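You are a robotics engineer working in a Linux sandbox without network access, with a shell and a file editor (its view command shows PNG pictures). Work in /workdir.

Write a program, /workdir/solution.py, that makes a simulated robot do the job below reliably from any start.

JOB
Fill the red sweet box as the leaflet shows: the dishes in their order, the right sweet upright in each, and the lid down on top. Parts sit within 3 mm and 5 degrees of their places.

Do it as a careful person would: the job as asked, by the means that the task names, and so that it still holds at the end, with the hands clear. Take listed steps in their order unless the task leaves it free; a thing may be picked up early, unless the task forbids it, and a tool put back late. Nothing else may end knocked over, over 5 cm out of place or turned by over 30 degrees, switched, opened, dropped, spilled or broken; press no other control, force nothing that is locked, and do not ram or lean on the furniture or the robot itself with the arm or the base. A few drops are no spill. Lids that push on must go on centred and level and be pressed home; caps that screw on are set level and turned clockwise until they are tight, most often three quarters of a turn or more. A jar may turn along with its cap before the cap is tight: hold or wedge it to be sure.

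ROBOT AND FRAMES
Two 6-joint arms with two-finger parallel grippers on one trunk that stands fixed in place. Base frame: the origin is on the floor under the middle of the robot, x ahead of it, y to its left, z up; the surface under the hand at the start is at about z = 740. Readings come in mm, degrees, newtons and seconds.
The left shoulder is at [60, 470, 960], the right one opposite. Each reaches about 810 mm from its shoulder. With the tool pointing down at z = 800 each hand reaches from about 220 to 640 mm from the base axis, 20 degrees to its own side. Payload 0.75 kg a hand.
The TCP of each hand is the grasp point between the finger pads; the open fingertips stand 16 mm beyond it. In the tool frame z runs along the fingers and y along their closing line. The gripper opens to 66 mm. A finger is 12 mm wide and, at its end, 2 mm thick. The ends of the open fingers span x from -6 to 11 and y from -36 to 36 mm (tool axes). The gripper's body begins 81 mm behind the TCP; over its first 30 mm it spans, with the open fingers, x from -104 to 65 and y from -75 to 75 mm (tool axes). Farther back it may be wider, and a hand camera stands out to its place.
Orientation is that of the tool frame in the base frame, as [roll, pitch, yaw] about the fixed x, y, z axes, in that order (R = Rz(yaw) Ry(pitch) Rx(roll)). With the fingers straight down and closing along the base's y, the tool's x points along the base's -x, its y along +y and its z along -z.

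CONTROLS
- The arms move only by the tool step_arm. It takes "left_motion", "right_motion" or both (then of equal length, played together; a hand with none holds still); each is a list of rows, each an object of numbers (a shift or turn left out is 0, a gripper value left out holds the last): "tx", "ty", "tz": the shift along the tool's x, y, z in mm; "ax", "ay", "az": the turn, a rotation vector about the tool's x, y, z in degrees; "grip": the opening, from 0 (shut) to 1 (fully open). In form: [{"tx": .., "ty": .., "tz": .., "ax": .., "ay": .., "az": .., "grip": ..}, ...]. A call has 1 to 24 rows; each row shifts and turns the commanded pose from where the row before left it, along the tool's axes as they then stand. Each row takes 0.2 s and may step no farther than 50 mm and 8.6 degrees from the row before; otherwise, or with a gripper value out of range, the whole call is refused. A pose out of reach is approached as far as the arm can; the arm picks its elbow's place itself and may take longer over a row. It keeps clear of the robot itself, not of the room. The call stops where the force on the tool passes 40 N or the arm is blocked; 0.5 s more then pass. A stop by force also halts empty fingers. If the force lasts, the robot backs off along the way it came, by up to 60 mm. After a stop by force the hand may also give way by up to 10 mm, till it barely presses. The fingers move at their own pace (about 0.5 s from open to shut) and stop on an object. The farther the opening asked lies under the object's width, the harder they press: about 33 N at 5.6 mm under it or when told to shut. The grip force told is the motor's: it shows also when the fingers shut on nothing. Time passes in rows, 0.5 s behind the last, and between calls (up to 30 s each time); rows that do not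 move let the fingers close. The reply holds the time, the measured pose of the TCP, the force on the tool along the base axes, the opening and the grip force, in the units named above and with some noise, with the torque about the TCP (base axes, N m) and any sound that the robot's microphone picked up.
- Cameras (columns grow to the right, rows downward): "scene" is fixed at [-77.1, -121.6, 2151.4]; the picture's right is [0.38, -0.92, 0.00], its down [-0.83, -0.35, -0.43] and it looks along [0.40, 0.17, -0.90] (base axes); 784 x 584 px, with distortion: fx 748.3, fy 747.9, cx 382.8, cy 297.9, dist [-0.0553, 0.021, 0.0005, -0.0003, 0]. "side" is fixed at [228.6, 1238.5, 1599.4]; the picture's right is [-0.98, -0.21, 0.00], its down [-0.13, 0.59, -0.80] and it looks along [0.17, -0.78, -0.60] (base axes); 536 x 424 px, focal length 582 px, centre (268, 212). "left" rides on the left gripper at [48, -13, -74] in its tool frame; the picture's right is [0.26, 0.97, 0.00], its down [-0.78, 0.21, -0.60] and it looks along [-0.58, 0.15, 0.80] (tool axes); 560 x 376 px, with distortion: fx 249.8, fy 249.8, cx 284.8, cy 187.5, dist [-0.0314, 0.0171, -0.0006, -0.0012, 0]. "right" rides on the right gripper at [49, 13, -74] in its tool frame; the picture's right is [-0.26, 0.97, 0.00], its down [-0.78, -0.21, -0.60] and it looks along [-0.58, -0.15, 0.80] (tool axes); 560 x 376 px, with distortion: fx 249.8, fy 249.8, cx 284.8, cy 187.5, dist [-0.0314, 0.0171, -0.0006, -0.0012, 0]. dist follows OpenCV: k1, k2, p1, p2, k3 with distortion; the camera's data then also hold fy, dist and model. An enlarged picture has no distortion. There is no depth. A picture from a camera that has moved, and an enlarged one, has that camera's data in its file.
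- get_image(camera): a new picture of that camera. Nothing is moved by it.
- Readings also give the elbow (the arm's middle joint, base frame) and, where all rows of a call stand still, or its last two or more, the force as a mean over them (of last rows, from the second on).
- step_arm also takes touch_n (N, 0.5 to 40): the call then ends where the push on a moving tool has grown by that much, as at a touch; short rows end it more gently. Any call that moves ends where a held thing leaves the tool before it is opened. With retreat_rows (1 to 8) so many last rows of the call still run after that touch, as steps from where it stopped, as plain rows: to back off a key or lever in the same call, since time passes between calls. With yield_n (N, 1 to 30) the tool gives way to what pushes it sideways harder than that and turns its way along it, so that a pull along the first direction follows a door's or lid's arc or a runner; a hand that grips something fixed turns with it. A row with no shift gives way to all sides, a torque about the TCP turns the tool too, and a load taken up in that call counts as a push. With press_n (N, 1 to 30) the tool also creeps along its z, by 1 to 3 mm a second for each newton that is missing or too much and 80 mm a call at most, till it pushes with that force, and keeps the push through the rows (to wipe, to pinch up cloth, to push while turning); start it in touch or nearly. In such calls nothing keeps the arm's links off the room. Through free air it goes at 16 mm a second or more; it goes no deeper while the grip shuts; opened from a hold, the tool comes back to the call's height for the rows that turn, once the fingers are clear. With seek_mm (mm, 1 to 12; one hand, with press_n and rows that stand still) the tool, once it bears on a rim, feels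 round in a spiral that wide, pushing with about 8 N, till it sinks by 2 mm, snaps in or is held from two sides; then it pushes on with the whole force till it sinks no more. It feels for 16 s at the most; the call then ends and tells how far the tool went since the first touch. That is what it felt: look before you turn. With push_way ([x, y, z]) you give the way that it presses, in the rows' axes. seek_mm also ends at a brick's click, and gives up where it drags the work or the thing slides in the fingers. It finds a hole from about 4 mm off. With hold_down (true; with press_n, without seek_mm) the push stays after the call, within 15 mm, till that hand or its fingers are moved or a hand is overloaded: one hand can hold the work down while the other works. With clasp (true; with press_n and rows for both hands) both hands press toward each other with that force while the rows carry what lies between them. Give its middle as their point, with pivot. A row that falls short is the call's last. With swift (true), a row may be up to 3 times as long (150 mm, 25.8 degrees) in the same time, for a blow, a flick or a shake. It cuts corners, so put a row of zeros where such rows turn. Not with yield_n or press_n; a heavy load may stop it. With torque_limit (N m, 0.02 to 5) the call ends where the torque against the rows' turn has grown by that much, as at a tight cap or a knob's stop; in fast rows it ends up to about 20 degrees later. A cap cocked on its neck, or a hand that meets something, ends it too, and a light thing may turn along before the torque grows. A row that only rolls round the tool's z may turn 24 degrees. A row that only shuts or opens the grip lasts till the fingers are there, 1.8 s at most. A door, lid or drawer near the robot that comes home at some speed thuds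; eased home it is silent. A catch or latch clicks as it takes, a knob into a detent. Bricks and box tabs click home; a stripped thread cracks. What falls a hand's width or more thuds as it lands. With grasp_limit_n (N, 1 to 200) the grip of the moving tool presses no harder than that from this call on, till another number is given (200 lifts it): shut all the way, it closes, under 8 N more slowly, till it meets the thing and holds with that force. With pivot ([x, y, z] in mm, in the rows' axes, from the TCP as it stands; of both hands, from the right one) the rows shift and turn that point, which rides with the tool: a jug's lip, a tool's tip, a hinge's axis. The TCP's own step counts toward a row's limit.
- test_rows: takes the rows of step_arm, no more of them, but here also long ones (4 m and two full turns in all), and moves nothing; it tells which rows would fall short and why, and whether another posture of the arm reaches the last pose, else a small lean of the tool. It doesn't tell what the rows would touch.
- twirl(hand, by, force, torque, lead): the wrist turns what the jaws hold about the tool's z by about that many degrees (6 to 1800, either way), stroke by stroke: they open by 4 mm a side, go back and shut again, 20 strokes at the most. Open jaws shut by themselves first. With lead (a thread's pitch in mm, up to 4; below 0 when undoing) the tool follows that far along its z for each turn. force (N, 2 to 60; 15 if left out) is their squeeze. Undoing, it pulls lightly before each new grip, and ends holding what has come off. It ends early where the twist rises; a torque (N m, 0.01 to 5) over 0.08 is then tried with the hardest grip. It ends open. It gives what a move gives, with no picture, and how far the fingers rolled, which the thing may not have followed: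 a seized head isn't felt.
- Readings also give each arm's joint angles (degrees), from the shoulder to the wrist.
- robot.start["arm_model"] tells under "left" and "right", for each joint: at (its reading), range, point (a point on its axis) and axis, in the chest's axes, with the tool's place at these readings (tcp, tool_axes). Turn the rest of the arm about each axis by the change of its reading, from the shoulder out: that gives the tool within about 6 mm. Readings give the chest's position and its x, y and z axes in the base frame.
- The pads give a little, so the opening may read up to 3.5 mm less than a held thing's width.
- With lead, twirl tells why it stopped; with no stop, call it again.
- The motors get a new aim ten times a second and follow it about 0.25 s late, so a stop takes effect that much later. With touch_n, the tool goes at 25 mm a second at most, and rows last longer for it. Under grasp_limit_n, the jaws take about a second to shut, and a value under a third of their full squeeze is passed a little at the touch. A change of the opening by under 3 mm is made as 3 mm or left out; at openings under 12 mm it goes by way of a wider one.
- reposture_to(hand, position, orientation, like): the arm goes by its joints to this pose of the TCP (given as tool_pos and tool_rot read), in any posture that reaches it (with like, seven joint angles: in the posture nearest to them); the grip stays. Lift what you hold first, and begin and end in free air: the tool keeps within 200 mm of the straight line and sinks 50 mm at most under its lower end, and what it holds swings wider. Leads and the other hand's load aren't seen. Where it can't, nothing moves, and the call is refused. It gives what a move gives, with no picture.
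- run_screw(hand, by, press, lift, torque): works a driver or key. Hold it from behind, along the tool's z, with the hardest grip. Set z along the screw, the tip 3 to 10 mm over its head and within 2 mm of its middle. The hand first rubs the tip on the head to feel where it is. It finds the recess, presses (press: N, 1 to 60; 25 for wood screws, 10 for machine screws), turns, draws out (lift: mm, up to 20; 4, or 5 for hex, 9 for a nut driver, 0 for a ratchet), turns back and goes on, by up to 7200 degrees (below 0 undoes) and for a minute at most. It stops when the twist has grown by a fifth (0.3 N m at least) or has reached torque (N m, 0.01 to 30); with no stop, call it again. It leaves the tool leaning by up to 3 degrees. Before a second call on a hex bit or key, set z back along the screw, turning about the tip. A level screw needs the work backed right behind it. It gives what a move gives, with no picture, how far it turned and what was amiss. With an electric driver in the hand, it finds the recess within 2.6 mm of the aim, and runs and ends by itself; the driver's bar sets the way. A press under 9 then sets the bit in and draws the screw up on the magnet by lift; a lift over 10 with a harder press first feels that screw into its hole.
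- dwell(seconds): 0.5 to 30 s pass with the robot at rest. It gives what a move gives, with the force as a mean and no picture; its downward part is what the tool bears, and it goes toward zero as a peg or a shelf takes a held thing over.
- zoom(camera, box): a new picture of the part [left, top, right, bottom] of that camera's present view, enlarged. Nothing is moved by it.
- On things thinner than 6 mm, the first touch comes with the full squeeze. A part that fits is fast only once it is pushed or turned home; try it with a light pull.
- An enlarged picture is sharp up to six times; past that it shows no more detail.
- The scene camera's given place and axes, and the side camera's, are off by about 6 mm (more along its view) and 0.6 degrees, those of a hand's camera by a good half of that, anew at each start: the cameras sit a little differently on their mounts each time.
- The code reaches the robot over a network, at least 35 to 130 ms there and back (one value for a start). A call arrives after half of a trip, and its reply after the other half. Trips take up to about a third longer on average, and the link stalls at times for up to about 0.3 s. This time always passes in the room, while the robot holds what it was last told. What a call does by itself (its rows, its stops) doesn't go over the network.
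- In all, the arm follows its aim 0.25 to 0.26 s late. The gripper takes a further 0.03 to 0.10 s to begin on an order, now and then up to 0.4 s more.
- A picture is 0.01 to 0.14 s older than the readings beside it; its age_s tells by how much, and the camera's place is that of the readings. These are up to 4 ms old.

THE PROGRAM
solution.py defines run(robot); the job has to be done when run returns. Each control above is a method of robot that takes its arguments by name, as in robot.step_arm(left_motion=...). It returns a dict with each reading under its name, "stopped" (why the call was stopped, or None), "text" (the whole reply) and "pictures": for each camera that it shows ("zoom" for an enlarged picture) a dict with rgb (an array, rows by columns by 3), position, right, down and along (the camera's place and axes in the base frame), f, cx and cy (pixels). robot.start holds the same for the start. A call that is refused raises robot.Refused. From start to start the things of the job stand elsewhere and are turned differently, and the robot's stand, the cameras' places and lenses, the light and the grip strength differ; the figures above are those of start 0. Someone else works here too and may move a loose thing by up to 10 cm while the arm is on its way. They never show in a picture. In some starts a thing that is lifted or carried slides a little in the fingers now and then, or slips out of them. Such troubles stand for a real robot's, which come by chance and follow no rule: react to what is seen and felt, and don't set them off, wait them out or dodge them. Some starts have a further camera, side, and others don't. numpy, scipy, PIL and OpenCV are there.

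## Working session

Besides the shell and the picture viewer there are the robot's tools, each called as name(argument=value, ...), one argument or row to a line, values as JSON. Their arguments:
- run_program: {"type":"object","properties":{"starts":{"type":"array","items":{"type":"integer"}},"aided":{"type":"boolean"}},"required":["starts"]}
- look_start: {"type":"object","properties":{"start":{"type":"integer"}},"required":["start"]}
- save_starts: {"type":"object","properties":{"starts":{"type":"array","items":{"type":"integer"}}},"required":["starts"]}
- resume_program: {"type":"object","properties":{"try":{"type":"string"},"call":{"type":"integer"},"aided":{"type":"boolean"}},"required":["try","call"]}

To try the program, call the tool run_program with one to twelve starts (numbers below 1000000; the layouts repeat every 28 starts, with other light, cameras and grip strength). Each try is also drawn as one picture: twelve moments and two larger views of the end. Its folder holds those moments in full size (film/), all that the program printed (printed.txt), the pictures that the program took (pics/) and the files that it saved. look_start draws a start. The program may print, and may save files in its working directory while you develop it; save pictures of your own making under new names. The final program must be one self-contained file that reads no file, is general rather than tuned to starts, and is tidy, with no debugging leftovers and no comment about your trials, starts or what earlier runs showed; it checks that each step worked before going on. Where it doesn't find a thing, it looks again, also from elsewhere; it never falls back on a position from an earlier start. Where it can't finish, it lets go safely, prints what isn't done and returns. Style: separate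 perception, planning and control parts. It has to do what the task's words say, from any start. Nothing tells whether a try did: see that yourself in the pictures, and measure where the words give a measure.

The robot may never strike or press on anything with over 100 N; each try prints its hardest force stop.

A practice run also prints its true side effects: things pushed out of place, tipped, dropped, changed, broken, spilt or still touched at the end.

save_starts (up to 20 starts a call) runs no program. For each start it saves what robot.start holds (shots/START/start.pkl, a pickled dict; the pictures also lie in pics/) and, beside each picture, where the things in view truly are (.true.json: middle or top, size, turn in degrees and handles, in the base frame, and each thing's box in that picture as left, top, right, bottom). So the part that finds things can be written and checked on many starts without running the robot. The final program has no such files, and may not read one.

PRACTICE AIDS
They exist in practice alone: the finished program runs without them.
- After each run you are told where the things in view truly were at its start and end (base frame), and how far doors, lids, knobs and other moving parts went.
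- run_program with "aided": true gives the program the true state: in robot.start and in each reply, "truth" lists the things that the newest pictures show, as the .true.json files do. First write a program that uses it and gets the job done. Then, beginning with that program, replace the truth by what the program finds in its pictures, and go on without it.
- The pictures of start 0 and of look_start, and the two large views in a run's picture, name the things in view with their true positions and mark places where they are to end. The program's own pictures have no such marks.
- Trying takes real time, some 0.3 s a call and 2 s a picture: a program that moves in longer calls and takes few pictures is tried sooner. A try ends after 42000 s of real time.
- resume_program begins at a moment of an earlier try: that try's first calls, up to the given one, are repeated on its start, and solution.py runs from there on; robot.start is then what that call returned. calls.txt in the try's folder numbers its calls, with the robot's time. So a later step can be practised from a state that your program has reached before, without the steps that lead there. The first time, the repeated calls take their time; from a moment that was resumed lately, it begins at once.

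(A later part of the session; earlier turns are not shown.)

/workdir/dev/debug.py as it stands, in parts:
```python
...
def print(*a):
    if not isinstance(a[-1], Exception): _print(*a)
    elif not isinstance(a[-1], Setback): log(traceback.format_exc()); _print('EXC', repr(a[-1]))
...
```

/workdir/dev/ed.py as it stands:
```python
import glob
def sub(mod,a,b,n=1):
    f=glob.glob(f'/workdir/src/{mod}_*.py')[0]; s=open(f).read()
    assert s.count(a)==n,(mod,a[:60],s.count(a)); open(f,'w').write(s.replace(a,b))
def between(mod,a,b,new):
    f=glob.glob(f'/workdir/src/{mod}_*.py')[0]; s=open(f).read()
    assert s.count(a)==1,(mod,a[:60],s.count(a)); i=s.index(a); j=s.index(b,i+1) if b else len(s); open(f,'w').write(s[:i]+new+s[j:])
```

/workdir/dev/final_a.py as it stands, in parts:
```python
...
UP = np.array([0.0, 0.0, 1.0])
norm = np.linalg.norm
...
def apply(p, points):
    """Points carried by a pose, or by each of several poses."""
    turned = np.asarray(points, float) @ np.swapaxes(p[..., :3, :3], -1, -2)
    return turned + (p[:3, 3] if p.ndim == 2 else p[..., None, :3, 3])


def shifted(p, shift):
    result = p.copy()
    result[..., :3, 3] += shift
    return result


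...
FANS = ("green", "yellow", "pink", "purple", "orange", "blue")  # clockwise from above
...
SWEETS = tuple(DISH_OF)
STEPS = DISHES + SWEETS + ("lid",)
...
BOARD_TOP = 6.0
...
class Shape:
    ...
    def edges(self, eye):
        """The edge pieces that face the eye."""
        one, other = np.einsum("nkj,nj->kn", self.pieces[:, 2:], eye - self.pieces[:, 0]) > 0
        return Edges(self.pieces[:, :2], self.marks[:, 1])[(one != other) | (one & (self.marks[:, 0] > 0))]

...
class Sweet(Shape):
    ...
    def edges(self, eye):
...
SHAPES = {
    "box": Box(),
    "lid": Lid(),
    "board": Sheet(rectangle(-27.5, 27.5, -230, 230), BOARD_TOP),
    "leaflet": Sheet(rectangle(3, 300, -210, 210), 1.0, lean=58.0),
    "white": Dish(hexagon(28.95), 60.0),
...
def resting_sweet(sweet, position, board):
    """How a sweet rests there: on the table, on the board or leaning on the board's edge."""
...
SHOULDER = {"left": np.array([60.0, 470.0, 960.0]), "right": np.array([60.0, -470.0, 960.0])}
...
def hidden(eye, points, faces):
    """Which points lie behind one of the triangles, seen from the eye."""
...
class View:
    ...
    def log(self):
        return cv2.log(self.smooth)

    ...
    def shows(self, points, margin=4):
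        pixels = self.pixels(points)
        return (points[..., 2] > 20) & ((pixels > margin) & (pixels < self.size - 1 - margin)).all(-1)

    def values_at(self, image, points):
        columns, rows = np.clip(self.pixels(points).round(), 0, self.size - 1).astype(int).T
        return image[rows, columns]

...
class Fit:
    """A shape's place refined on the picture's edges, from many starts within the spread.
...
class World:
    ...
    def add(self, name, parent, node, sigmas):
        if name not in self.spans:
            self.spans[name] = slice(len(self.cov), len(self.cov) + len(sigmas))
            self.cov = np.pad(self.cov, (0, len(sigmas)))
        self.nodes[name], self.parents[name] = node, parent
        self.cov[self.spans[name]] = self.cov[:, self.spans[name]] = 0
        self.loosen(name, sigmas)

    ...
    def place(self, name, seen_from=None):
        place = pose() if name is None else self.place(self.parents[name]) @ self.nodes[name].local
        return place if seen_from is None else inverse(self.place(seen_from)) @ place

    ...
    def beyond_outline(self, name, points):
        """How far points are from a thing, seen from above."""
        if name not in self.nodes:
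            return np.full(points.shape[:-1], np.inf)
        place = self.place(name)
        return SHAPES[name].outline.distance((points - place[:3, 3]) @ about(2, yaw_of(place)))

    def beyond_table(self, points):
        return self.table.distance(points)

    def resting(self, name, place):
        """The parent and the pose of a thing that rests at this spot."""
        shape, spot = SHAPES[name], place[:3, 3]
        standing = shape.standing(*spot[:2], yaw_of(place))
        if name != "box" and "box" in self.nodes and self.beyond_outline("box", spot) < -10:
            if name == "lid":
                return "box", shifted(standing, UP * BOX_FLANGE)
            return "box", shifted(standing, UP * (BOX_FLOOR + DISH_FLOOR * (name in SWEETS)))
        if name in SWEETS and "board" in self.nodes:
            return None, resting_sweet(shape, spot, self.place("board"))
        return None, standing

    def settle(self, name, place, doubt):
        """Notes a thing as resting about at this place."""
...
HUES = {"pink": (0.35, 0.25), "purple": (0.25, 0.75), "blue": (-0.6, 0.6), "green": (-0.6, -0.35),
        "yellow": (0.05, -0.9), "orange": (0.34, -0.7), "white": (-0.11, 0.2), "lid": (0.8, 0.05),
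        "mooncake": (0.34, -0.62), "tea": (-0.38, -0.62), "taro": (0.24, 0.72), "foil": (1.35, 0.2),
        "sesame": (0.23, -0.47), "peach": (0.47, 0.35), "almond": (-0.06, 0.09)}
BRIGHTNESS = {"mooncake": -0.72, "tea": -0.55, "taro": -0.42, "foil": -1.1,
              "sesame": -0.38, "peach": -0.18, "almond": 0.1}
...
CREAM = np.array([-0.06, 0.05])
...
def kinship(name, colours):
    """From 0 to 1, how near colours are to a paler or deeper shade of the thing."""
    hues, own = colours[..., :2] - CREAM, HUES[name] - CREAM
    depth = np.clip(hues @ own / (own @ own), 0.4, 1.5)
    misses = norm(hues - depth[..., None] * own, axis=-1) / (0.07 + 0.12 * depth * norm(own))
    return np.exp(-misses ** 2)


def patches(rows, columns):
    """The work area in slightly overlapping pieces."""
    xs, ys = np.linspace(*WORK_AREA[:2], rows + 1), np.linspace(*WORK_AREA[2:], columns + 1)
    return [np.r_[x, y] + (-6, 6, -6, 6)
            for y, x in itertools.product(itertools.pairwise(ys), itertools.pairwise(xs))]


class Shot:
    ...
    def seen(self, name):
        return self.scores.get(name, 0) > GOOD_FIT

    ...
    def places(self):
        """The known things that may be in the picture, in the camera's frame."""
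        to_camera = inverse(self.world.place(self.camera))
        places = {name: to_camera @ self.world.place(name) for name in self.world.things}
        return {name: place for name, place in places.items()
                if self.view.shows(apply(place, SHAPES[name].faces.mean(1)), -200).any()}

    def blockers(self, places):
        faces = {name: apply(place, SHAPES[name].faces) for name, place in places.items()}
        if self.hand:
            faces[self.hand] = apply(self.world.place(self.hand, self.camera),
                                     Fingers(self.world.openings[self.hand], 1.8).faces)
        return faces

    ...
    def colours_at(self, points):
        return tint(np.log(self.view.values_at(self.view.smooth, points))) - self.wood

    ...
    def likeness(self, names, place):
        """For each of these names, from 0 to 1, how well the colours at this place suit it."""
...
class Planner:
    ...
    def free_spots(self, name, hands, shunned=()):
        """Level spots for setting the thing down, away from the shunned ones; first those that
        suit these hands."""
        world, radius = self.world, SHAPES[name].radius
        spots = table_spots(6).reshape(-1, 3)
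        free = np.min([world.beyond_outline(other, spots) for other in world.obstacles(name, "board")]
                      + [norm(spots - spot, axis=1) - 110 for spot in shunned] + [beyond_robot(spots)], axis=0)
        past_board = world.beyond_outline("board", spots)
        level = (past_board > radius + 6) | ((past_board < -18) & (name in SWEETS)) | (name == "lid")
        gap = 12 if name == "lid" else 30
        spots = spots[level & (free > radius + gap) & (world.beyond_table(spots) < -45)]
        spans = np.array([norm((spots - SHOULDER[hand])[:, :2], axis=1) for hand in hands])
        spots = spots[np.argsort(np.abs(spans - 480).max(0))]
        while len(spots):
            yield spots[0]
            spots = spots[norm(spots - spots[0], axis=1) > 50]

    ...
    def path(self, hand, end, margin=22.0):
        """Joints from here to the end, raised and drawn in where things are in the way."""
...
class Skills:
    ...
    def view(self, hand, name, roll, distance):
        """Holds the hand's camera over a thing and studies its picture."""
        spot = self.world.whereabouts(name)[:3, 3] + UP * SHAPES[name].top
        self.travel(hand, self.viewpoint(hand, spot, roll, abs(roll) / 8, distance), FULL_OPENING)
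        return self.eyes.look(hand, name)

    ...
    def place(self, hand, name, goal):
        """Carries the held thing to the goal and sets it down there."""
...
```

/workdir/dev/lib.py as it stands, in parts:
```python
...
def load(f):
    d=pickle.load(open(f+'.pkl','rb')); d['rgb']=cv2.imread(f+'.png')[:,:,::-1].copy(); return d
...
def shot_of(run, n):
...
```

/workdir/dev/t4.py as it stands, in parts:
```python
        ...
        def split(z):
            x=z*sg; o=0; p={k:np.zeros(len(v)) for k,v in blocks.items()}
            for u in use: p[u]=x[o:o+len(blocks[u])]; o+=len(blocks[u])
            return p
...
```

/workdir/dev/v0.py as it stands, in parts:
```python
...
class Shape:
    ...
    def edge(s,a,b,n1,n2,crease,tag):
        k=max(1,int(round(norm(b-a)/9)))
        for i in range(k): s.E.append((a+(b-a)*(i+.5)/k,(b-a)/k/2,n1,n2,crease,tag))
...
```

View /workdir/dev/m1.png

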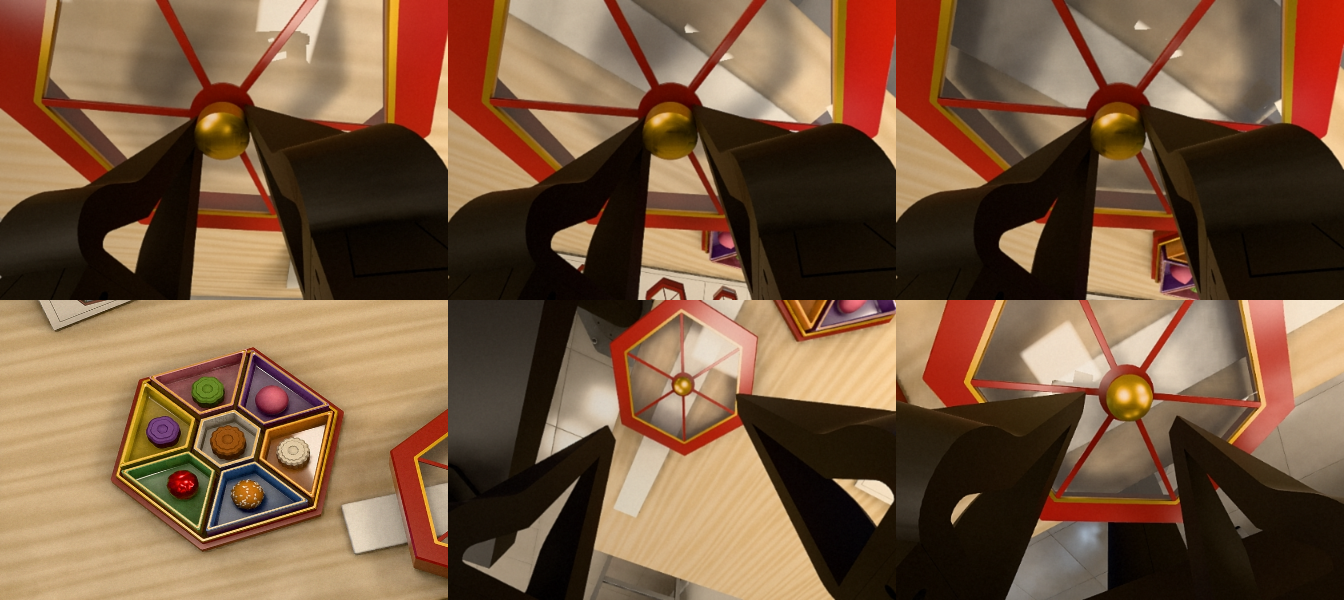

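```bash
cd /workdir/dev && cat > e.py <<'E'
from ed import *
sub('e','''            return None, resting_sweet(shape, spot, self.place("board"))
''','''            return None, resting_sweet(shape, spot, self.place("board"))
        if name == "lid" and self.beyond_outline("board", apply(standing, shape.rim)).min() < 0:
            return None, shifted(standing, UP * BOARD_TOP)
''')
sub('g','''        level = (past_board > radius + 6) | ((past_board < -18) & (name in SWEETS)) | (name == "lid")
        gap = 12 if name == "lid" else 30
        spots = spots[level & (free > radius + gap) & (world.beyond_table(spots) < -45)]
        spans = np.array([norm((spots - SHOULDER[hand])[:, :2], axis=1) for hand in hands])
        spots = spots[np.argsort(np.abs(spans - 480).max(0))]
''','''        level = (past_board > radius + 6) | ((past_board < -18) & (name in SWEETS))
        usable = free > radius + 12 if name == "lid" else level & (free > radius + 30)
        usable &= world.beyond_table(spots) < -45
        spans = np.array([norm((spots - SHOULDER[hand])[:, :2], axis=1) for hand in hands])
        costs = np.abs(spans - 480).max(0) + 40 * ~level
        spots = spots[usable][np.argsort(costs[usable])]
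''')
sub('g','''"""Level spots for setting the thing down, away from the shunned ones; first those that
        suit these hands."""''','''"""Spots for setting the thing down, away from the shunned ones; first those that suit
        these hands. Only the lid may lie across the board's edge."""''')
E
python e.py; cd ../runs/023_start25/film; python -c "
import cv2,numpy as np,glob
f=sorted(glob.glob('*.png')); print(f)
I=[cv2.imread(x) for x in f]; print(I[0].shape)
I=[cv2.resize(i,(784,584))[130:430,120:620] for i in I]
cv2.imwrite('/workdir/dev/m1.png',np.vstack([np.hstack([I[k] for k in r]) for r in ((2,3,4),(7,8,9))]))"
```

```text
['00_0s.png', '01_47s.png', '02_121s.png', '03_168s.png', '04_247s.png', '05_447s.png', '06_526s.png', '07_644s.png', '08_755s.png', '09_854s.png', '10_1012s.png', '11_1093s.png']
(400, 640, 3)
```

View /workdir/dev/m1.png

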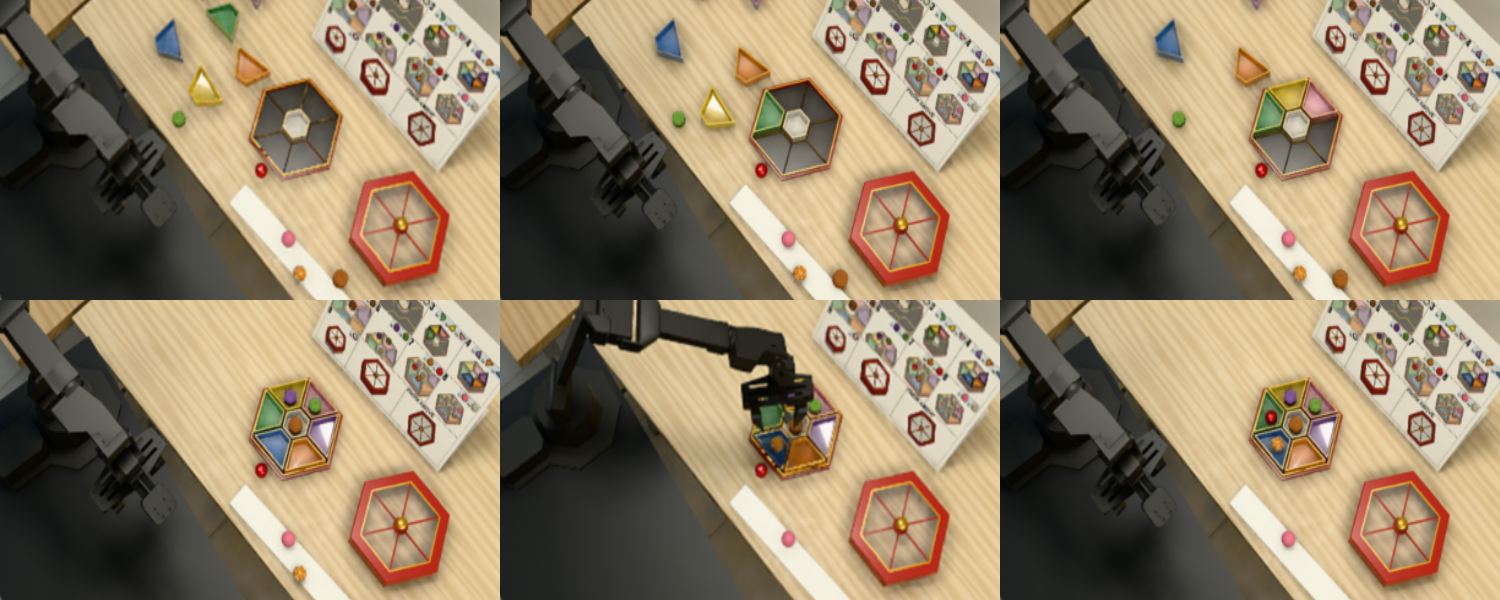

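```bash
cd /workdir/runs/023_start25 && awk '$2>640 && $2<790' calls.txt | awk '{printf "%s:%s:%s ", $1,$2,substr($4,1,1)}'; echo; ls pics/*.json | awk -F'[/_]' '$2>520 && $2<660' | while read f; do python -c "
import json,sys; d=json.load(open('$f')); print('$f'[5:-5], [round(x) for x in d['position']] if 'left' in '$f' else '', end='; ')"; done
```

```text
493:643.3:s 494:643.4:g 495:643.7:z 496:644.0:z 497:644.1:g 498:644.5:z 499:644.6:z 500:644.7:z 501:644.8:z 502:644.9:z 503:645.0:z 504:645.1:z 505:645.2:z 506:645.4:z 507:645.5:z 508:645.6:z 509:645.7:z 510:645.8:z 511:645.9:z 512:646.0:z 513:654.3:s 514:654.4:g 515:655.8:z 516:659.7:s 517:659.9:g 518:660.4:z 519:664.3:s 520:664.4:g 521:664.6:z 522:672.0:s 523:675.4:s 524:675.5:g 525:677.6:s 526:677.8:g 527:678.8:s 528:680.0:s 529:681.9:s 530:682.0:g 531:683.2:s 532:684.1:s 533:684.9:s 534:685.7:s 535:686.5:s 536:686.6:g 537:687.6:s 538:688.9:s 539:690.5:s 540:691.5:s 541:693.3:s 542:693.4:g 543:696.2:s 544:696.3:g 545:696.6:z 546:701.3:s 547:701.4:g 548:702.9:z 549:707.5:s 550:707.6:g 551:709.2:z 552:715.0:s 553:715.0:g 554:715.4:z 555:715.7:z 556:721.5:s 557:721.6:g 558:723.5:s 559:723.6:g 560:725.2:s 561:726.0:s 562:727.8:s 563:729.6:s 564:729.7:g 565:732.9:s 566:733.0:g 567:734.7:s 568:736.5:s 569:737.3:s 570:738.1:s 571:738.2:g 572:739.4:s 573:741.0:s 574:742.0:s 575:743.8:s 576:743.9:g 577:746.1:s 578:746.2:g 579:746.5:z 580:750.5:s 581:750.6:g 582:751.0:z 583:755.0:s 584:755.1:g 585:755.4:z 586:760.4:s 587:760.5:g 588:760.8:z 589:761.1:z 590:765.6:s 591:765.7:g 592:766.0:z 593:769.9:s 594:770.0:g 595:770.3:z 596:774.2:s 597:774.3:g 598:774.6:z 599:777.4:s 600:777.5:g 601:779.4:s 602:779.5:g 603:781.2:s 604:783.5:s 605:785.5:s 606:785.6:g 607:789.5:s 608:789.6:g 
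522_right ; 523_zoom ; 525_right ; 526_zoom ; 528_right ; 529_zoom ; 531_right ; 532_zoom ; 534_scene ; 535_zoom ; 536_zoom ; 537_scene ; 538_zoom ; 539_zoom ; 540_zoom ; 541_zoom ; 542_zoom ; 543_zoom ; 544_zoom ; 545_zoom ; 546_zoom ; 547_zoom ; 548_zoom ; 549_zoom ; 550_zoom ; 551_zoom ; 552_zoom ; 554_right ; 555_zoom ; 557_right ; 558_zoom ; 560_right ; 561_zoom ; 564_left [459, 223, 912]; 566_left [461, 226, 870]; 571_left [458, 227, 850]; 577_left [460, 224, 853]; 583_left [460, 224, 923]; 585_left [487, 206, 945]; 586_zoom ; 588_left [418, 208, 934]; 589_zoom ; 591_left [479, 152, 943]; 592_zoom ; 595_scene ; 596_zoom ; 597_zoom ; 599_left [302, -47, 926]; 601_left [313, -60, 887]; 606_left [319, -67, 897]; 608_left [426, 182, 915]; 613_left [426, 183, 861]; 618_left [412, 183, 930]; 620_left [430, 198, 949]; 621_zoom ; 623_left [361, 205, 941]; 624_zoom ; 627_left [415, 142, 950]; 628_zoom ; 630_scene ; 631_zoom ; 632_zoom ; 634_left [350, 125, 933]; 635_zoom ; 637_left [305, 191, 924]; 638_zoom ; 640_left [373, 176, 936]; 641_zoom ; 643_left [391, 186, 907]; 645_left [391, 184, 864]; 649_left [390, 186, 886]; 651_left [424, 272, 901]; 658_left [425, 273, 850]; 
```

```bash
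cd /workdir/runs/023_start25/pics && ls *.png | awk -F_ '$1>500 && $1<535' | tr '\n' ' '; python -c "
import cv2,numpy as np,glob
F=[f for f in sorted(glob.glob('5*.png')) if 512<int(f[:3])<533 or 553<int(f[:3])<556][-16:]
r=lambda n: cv2.putText(cv2.resize(cv2.imread(n),(336,226)),n[:-4],(4,14),0,.5,(0,255,0))
I=[r(f) for f in F]; I+=[I[0]*0]*(16-len(I))
cv2.imwrite('/workdir/dev/m1.png',np.vstack([np.hstack(I[k:k+4]) for k in range(0,16,4)]))"
```

```text
501_left.png 503_left.png 504_zoom.png 506_left.png 507_zoom.png 509_left.png 510_zoom.png 512_scene.png 513_zoom.png 514_zoom.png 516_right.png 517_zoom.png 519_right.png 520_zoom.png 522_right.png 523_zoom.png 525_right.png 526_zoom.png 528_right.png 529_zoom.png 531_right.png 532_zoom.png 534_scene.png 
```

View /workdir/dev/m1.png

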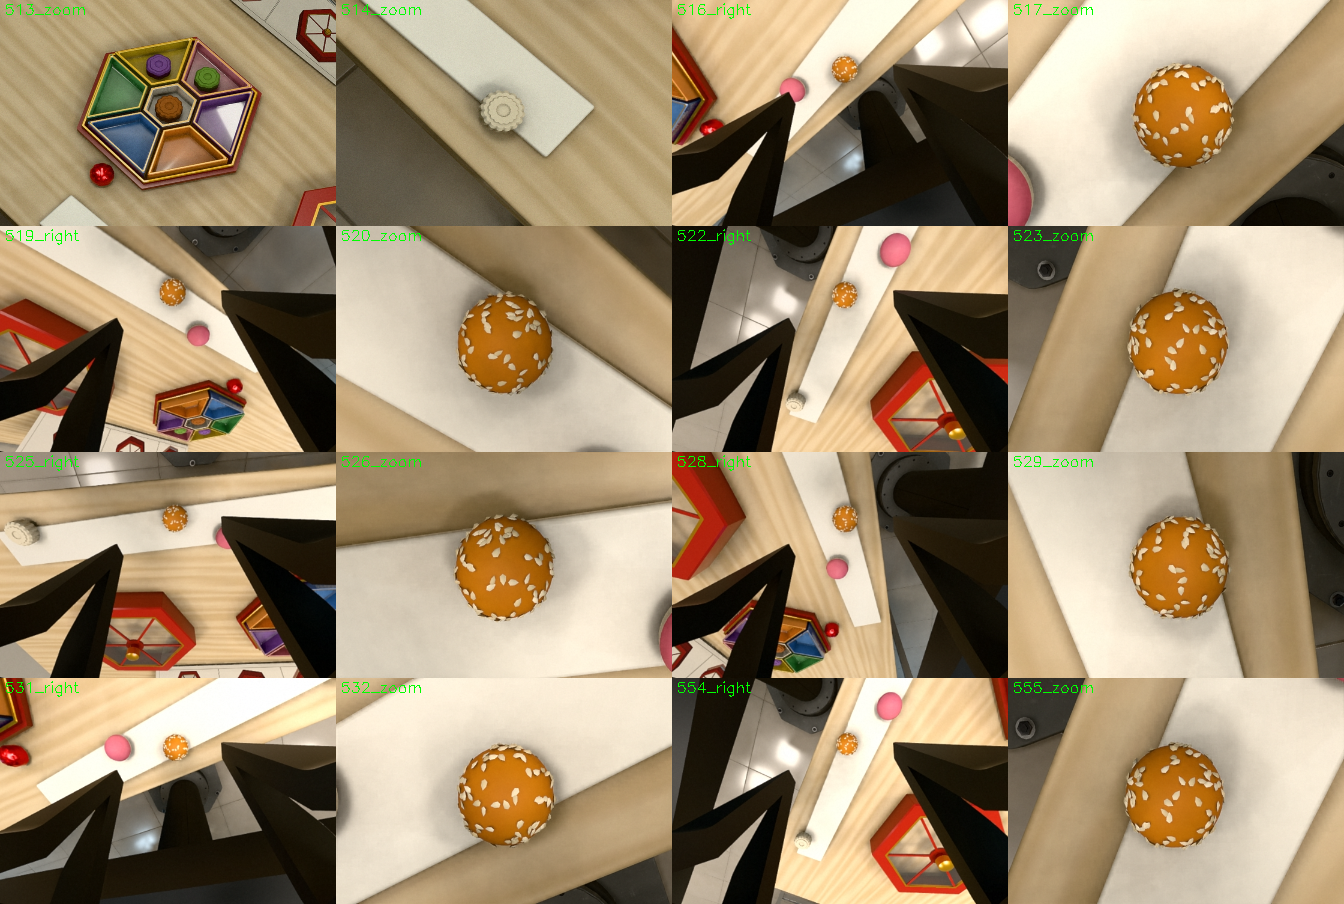

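```bash
cd /workdir/dev && cat > t59.py <<'E'
from lib import *
import os,re
from multiprocessing import Pool
def one(r):
    run=os.path.basename(r); out=[]; recent=[]
    for l in open(r+'/log.txt'):
        w=l.split()
        if len(w)>3 and re.match(r'p\d+$',w[2]): recent.append(int(w[2][1:]))
        if len(w)>3 and (w[2]=='AXIS' or w[2]=='PLACED' and w[3] not in SWEETS):
            k=w[3]
            for n in recent[-5::2] if w[2]=='AXIS' else recent[-1:]:
                s=shot_of(run+'/../'+run,n); d=s.meta
                if k not in d.get('after',{}) or k not in d['truth'] or d['truth'][k]['tilt']>40 or k not in s.world.things: continue
                place=d['after'][k]
                if norm((s.world.place(s.camera)@place)[:2,3]-d['truth'][k]['centre'][:2])>12: continue
                pts=apply(place,SHAPES[k].surface); pts=pts[s.view.shows(pts)]
                for f in s.blockers(s.places()|{k:place}).values(): pts=pts[~hidden(np.zeros(3),pts,f)]
                out.append(dict(run=run,n=n,k=k,score=d['scores'].get(k,0),col=s.colours_at(pts),wood=s.wood,rgb=s.view.values_at(s.view.smooth,pts),box=s.world.parents[k]=='box'))
    return out
if __name__=='__main__':
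    rs=[r for r in sorted(glob.glob('/workdir/runs/0[12]*')) if '016'<os.path.basename(r)<'023' and os.path.exists(r+'/log.txt')]
    with Pool(2) as p: D=sum(p.map(one,rs),[])
    pickle.dump(D,open('cols.pkl','wb'))
E
OMP_NUM_THREADS=1 python t59.py; cat > t60.py <<'E'
from lib import *
D=pickle.load(open('cols.pkl','rb'))
for k in STEPS:
    d=[x for x in D if x['k']==k and len(x['col'])>10 and x['run']>'017']
    sh=np.array([kinship(k,x['col']).mean() for x in d]); med=np.array([np.median(x['col'],0) for x in d])
    print(f"{k:9}",len(d),'share',np.percentile(sh,(0,3,10,50)),'score',np.percentile([x['score'] for x in d],(0,3,50)),'hue',HUES[k],np.median(med,0)[:2],med.std(0)[:2])
E
python t60.py
```

```text
white     24 share [0.27 0.35 0.5  0.74] score [0.71 0.72 0.76] hue (-0.11, 0.2) [-0.08  0.13] [0.04 0.03]
green     33 share [0.27 0.31 0.36 0.51] score [0.53 0.58 0.74] hue (-0.6, -0.35) [-0.47 -0.3 ] [0.15 0.07]
yellow    26 share [0.56 0.68 0.74 0.86] score [0.6  0.64 0.7 ] hue (0.05, -0.9) [ 0.04 -0.93] [0.04 0.09]
pink      25 share [0.44 0.45 0.47 0.59] score [0.7  0.7  0.75] hue (0.35, 0.25) [0.31 0.27] [0.07 0.03]
purple    38 share [0.42 0.45 0.56 0.7 ] score [0.55 0.55 0.71] hue (0.25, 0.75) [0.27 0.72] [0.08 0.1 ]
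orange    28 share [0.55 0.56 0.6  0.7 ] score [0.62 0.62 0.72] hue (0.34, -0.7) [ 0.34 -0.69] [0.04 0.06]
blue      27 share [0.31 0.37 0.4  0.48] score [0.54 0.56 0.7 ] hue (-0.6, 0.6) [-0.44  0.57] [0.15 0.05]
mooncake  168 share [0.69 0.71 0.76 0.91] score [0.6  0.62 0.7 ] hue (0.34, -0.62) [ 0.34 -0.64] [0.02 0.05]
taro      165 share [0.59 0.62 0.67 0.8 ] score [0.69 0.71 0.76] hue (0.24, 0.72) [0.38 0.88] [0.06 0.07]
tea       171 share [0.71 0.73 0.77 0.86] score [0.63 0.7  0.75] hue (-0.38, -0.62) [-0.4  -0.74] [0.01 0.05]
sesame    165 share [0.21 0.23 0.25 0.36] score [0.59 0.77 0.84] hue (0.23, -0.47) [ 0.29 -0.81] [0.02 0.11]
foil      198 share [0.49 0.57 0.61 0.72] score [0.78 0.8  0.89] hue (1.35, 0.2) [1.22 0.18] [0.15 0.04]
peach     168 share [0.56 0.62 0.68 0.88] score [0.79 0.84 0.92] hue (0.47, 0.35) [0.62 0.44] [0.07 0.06]
almond    126 share [0.56 0.6  0.63 0.8 ] score [0.49 0.56 0.7 ] hue (-0.06, 0.09) [-0.06  0.08] [0.01 0.01]
lid       33 share [0.33 0.36 0.38 0.46] score [0.76 0.77 0.82] hue (0.8, 0.05) [ 0.66 -0.06] [0.11 0.05]
```

```bash
cd /workdir/dev && cat > e.py <<'E'
from ed import *
sub('f','''BRIGHTNESS = {''','''BODY_HUES = HUES | {"sesame": (0.28, -0.76)}  # between its seeds
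BRIGHTNESS = {''')
sub('f','colours[..., :2] - CREAM, HUES[name] - CREAM','colours[..., :2] - CREAM, BODY_HUES[name] - CREAM')
E
python e.py; python t60.py | grep sesame; cat > t61.py <<'E'
from lib import *
import os
R=collections.defaultdict(list); seen=set()
for r in sorted(glob.glob('/workdir/runs/0[12]*'))[::-1]:
    run=os.path.basename(r); st=run.split('start')[1]
    if run<'015' or st in seen or not os.path.exists(r+'/p017.pkl') or run[:3]=='021': continue
    seen.add(st); run=run+'/../'+run
    W=shot_of(run,17).world; T=shot_of(run,17).meta['truth']; S=[shot_of(run,n) for n in range(2,17)]
    for k in STEPS[:-1]:
        if k not in W.things or k not in T: print(st,k,'missing'); continue
        p=W.place(k); e=p[:2,3]-T[k]['centre'][:2]
        if norm(e)>35: print(st,k,'wrong',e); continue
        for s,(x0,x1,y0,y1) in zip(S,patches(3,5)):
            if x0<p[0,3]<x1 and y0<p[1,3]<y1:
                s.world=W; g=SWEETS if k in SWEETS else FANS if k in FANS else (k,); pl=W.place(k,s.camera)
                L=dict(zip(g,s.likeness(g,pl))); own=L.pop(k); o=max(L,key=L.get,default=None)
                f=Fit(s.view,s.edges(k,pl,s.blockers(s.places())),pl,np.diag((1.5,1.5,2,.5,.5,2)),SHAPES[k].roughness)
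                R[k].append((own,own/max(L.get(o,0),.01),f.score,o,st)); break
for k,v in R.items():
    a=np.array([x[:3] for x in v]); w=min(v,key=lambda x:x[1]); print(f"{k:9}",len(v),'own',np.percentile(a[:,0],(0,10,50)),'ratio',np.percentile(a[:,1],(0,10)).round(1),w[3:],'score',np.percentile(a[:,2],(0,10,50)))
E
python t61.py
```

```text
sesame    165 share [0.58 0.61 0.64 0.69] score [0.59 0.77 0.84] hue (0.23, -0.47) [ 0.29 -0.81] [0.02 0.11]
8 sesame wrong [51.44 39.76]
white     30 own [0.99 1.   1.  ] ratio [ 98.7 100. ] (None, '9') score [0.64 0.66 0.75]
green     30 own [0.44 0.76 0.98] ratio [0.8 4. ] ('blue', '12') score [0.5  0.57 0.64]
yellow    30 own [1. 1. 1.] ratio [99.7 99.9] ('green', '9') score [0.6  0.62 0.68]
pink      30 own [0.46 0.48 0.81] ratio [0.9 0.9] ('purple', '10') score [0.53 0.56 0.66]
purple    30 own [0.99 0.99 1.  ] ratio [84.6 99.3] ('pink', '16') score [0.53 0.58 0.61]
orange    30 own [0.48 0.74 0.93] ratio [0.9 2.8] ('pink', '2') score [0.51 0.56 0.65]
blue      30 own [1. 1. 1.] ratio [ 99.8 100. ] ('yellow', '6') score [0.52 0.55 0.62]
mooncake  30 own [0.73 0.94 0.99] ratio [1.5 1.9] ('sesame', '9') score [0.61 0.63 0.69]
taro      30 own [0.66 0.66 0.85] ratio [1.5 3.2] ('peach', '9') score [0.6  0.62 0.67]
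tea       30 own [0.58 0.88 0.94] ratio [ 7.5 10.8] ('mooncake', '9') score [0.61 0.63 0.68]
sesame    29 own [0.43 0.64 0.8 ] ratio [0.9 1. ] ('mooncake', '10') score [0.5  0.57 0.65]
foil      30 own [0.36 0.78 0.9 ] ratio [4.6 9.5] ('peach', '2') score [0.75 0.77 0.85]
peach     30 own [0.89 0.93 0.97] ratio [3.4 3.7] ('taro', '28') score [0.65 0.7  0.76]
almond    30 own [0.6  0.94 0.98] ratio [1.7 1.9] ('peach', '2') score [0.38 0.45 0.52]
```

```bash
cd /workdir && ls && ls dev | head -100 && wc -l src/*.py && cat dev/build.sh && diff <(cat dev/final_a.py) solution.py | head
```

```text
__pycache__
dev
pics
runs
shots
solution.py
src
start0
b1.pkl
b1.py
b10.py
b11.py
b12.py
b2.py
b3.py
b4.py
b5.py
b6.py
b7.py
b8.pkl
b8.py
b9.py
ba.py
ba0.pkl
ba1.pkl
ba2.pkl
base.py
build.sh
cams0.pkl
cands0.pkl
cands1.pkl
cols.pkl
crop.py
debug.py
drop.py
e.py
e1.py
e2.py
e3.py
e4.py
ed.py
final_a.py
fix0.pkl
fix1.pkl
fix10.pkl
fix11.pkl
fix12.pkl
fix13.pkl
fix14.pkl
fix15.pkl
fix16.pkl
fix17.pkl
fix18.pkl
fix19.pkl
fix2.pkl
fix3.pkl
fix4.pkl
fix5.pkl
fix6.pkl
fix7.pkl
fix8.pkl
fix9.pkl
good_019.py
hunts.pkl
lg.sh
lib.py
m1.png
m2.png
m3.png
mont.py
o0
o1
o1.txt
o2.txt
plot.py
show.py
src_011
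src_020
t1.py
t10.py
t11.py
t12.py
t13.py
t14.py
t15.py
t16.py
t17.py
t18.py
t19.py
t2.py
t20.py
t21.py
t22.py
t23.py
t24.py
t25.py
t26.py
t27.py
t3.py
t30.pkl
t30.py
t31.py
t32.py
t33.py
t34.py
t35.py
t36.py
t37.py
   125 src/a_geometry.py
   340 src/b_parts.py
    73 src/c_kinematics.py
   265 src/d_vision.py
   303 src/e_world.py
   433 src/f_eyes.py
   372 src/g_planning.py
   147 src/h_control.py
   284 src/i_skills.py
   204 src/j_job.py
  2546 total
#!/bin/bash
cd /workdir; if [ "$1" = final ]; then cat src/*.py > solution.py; else cat src/*.py $1 dev/debug.py > solution.py; fi; python -m py_compile solution.py && wc -l solution.py
```

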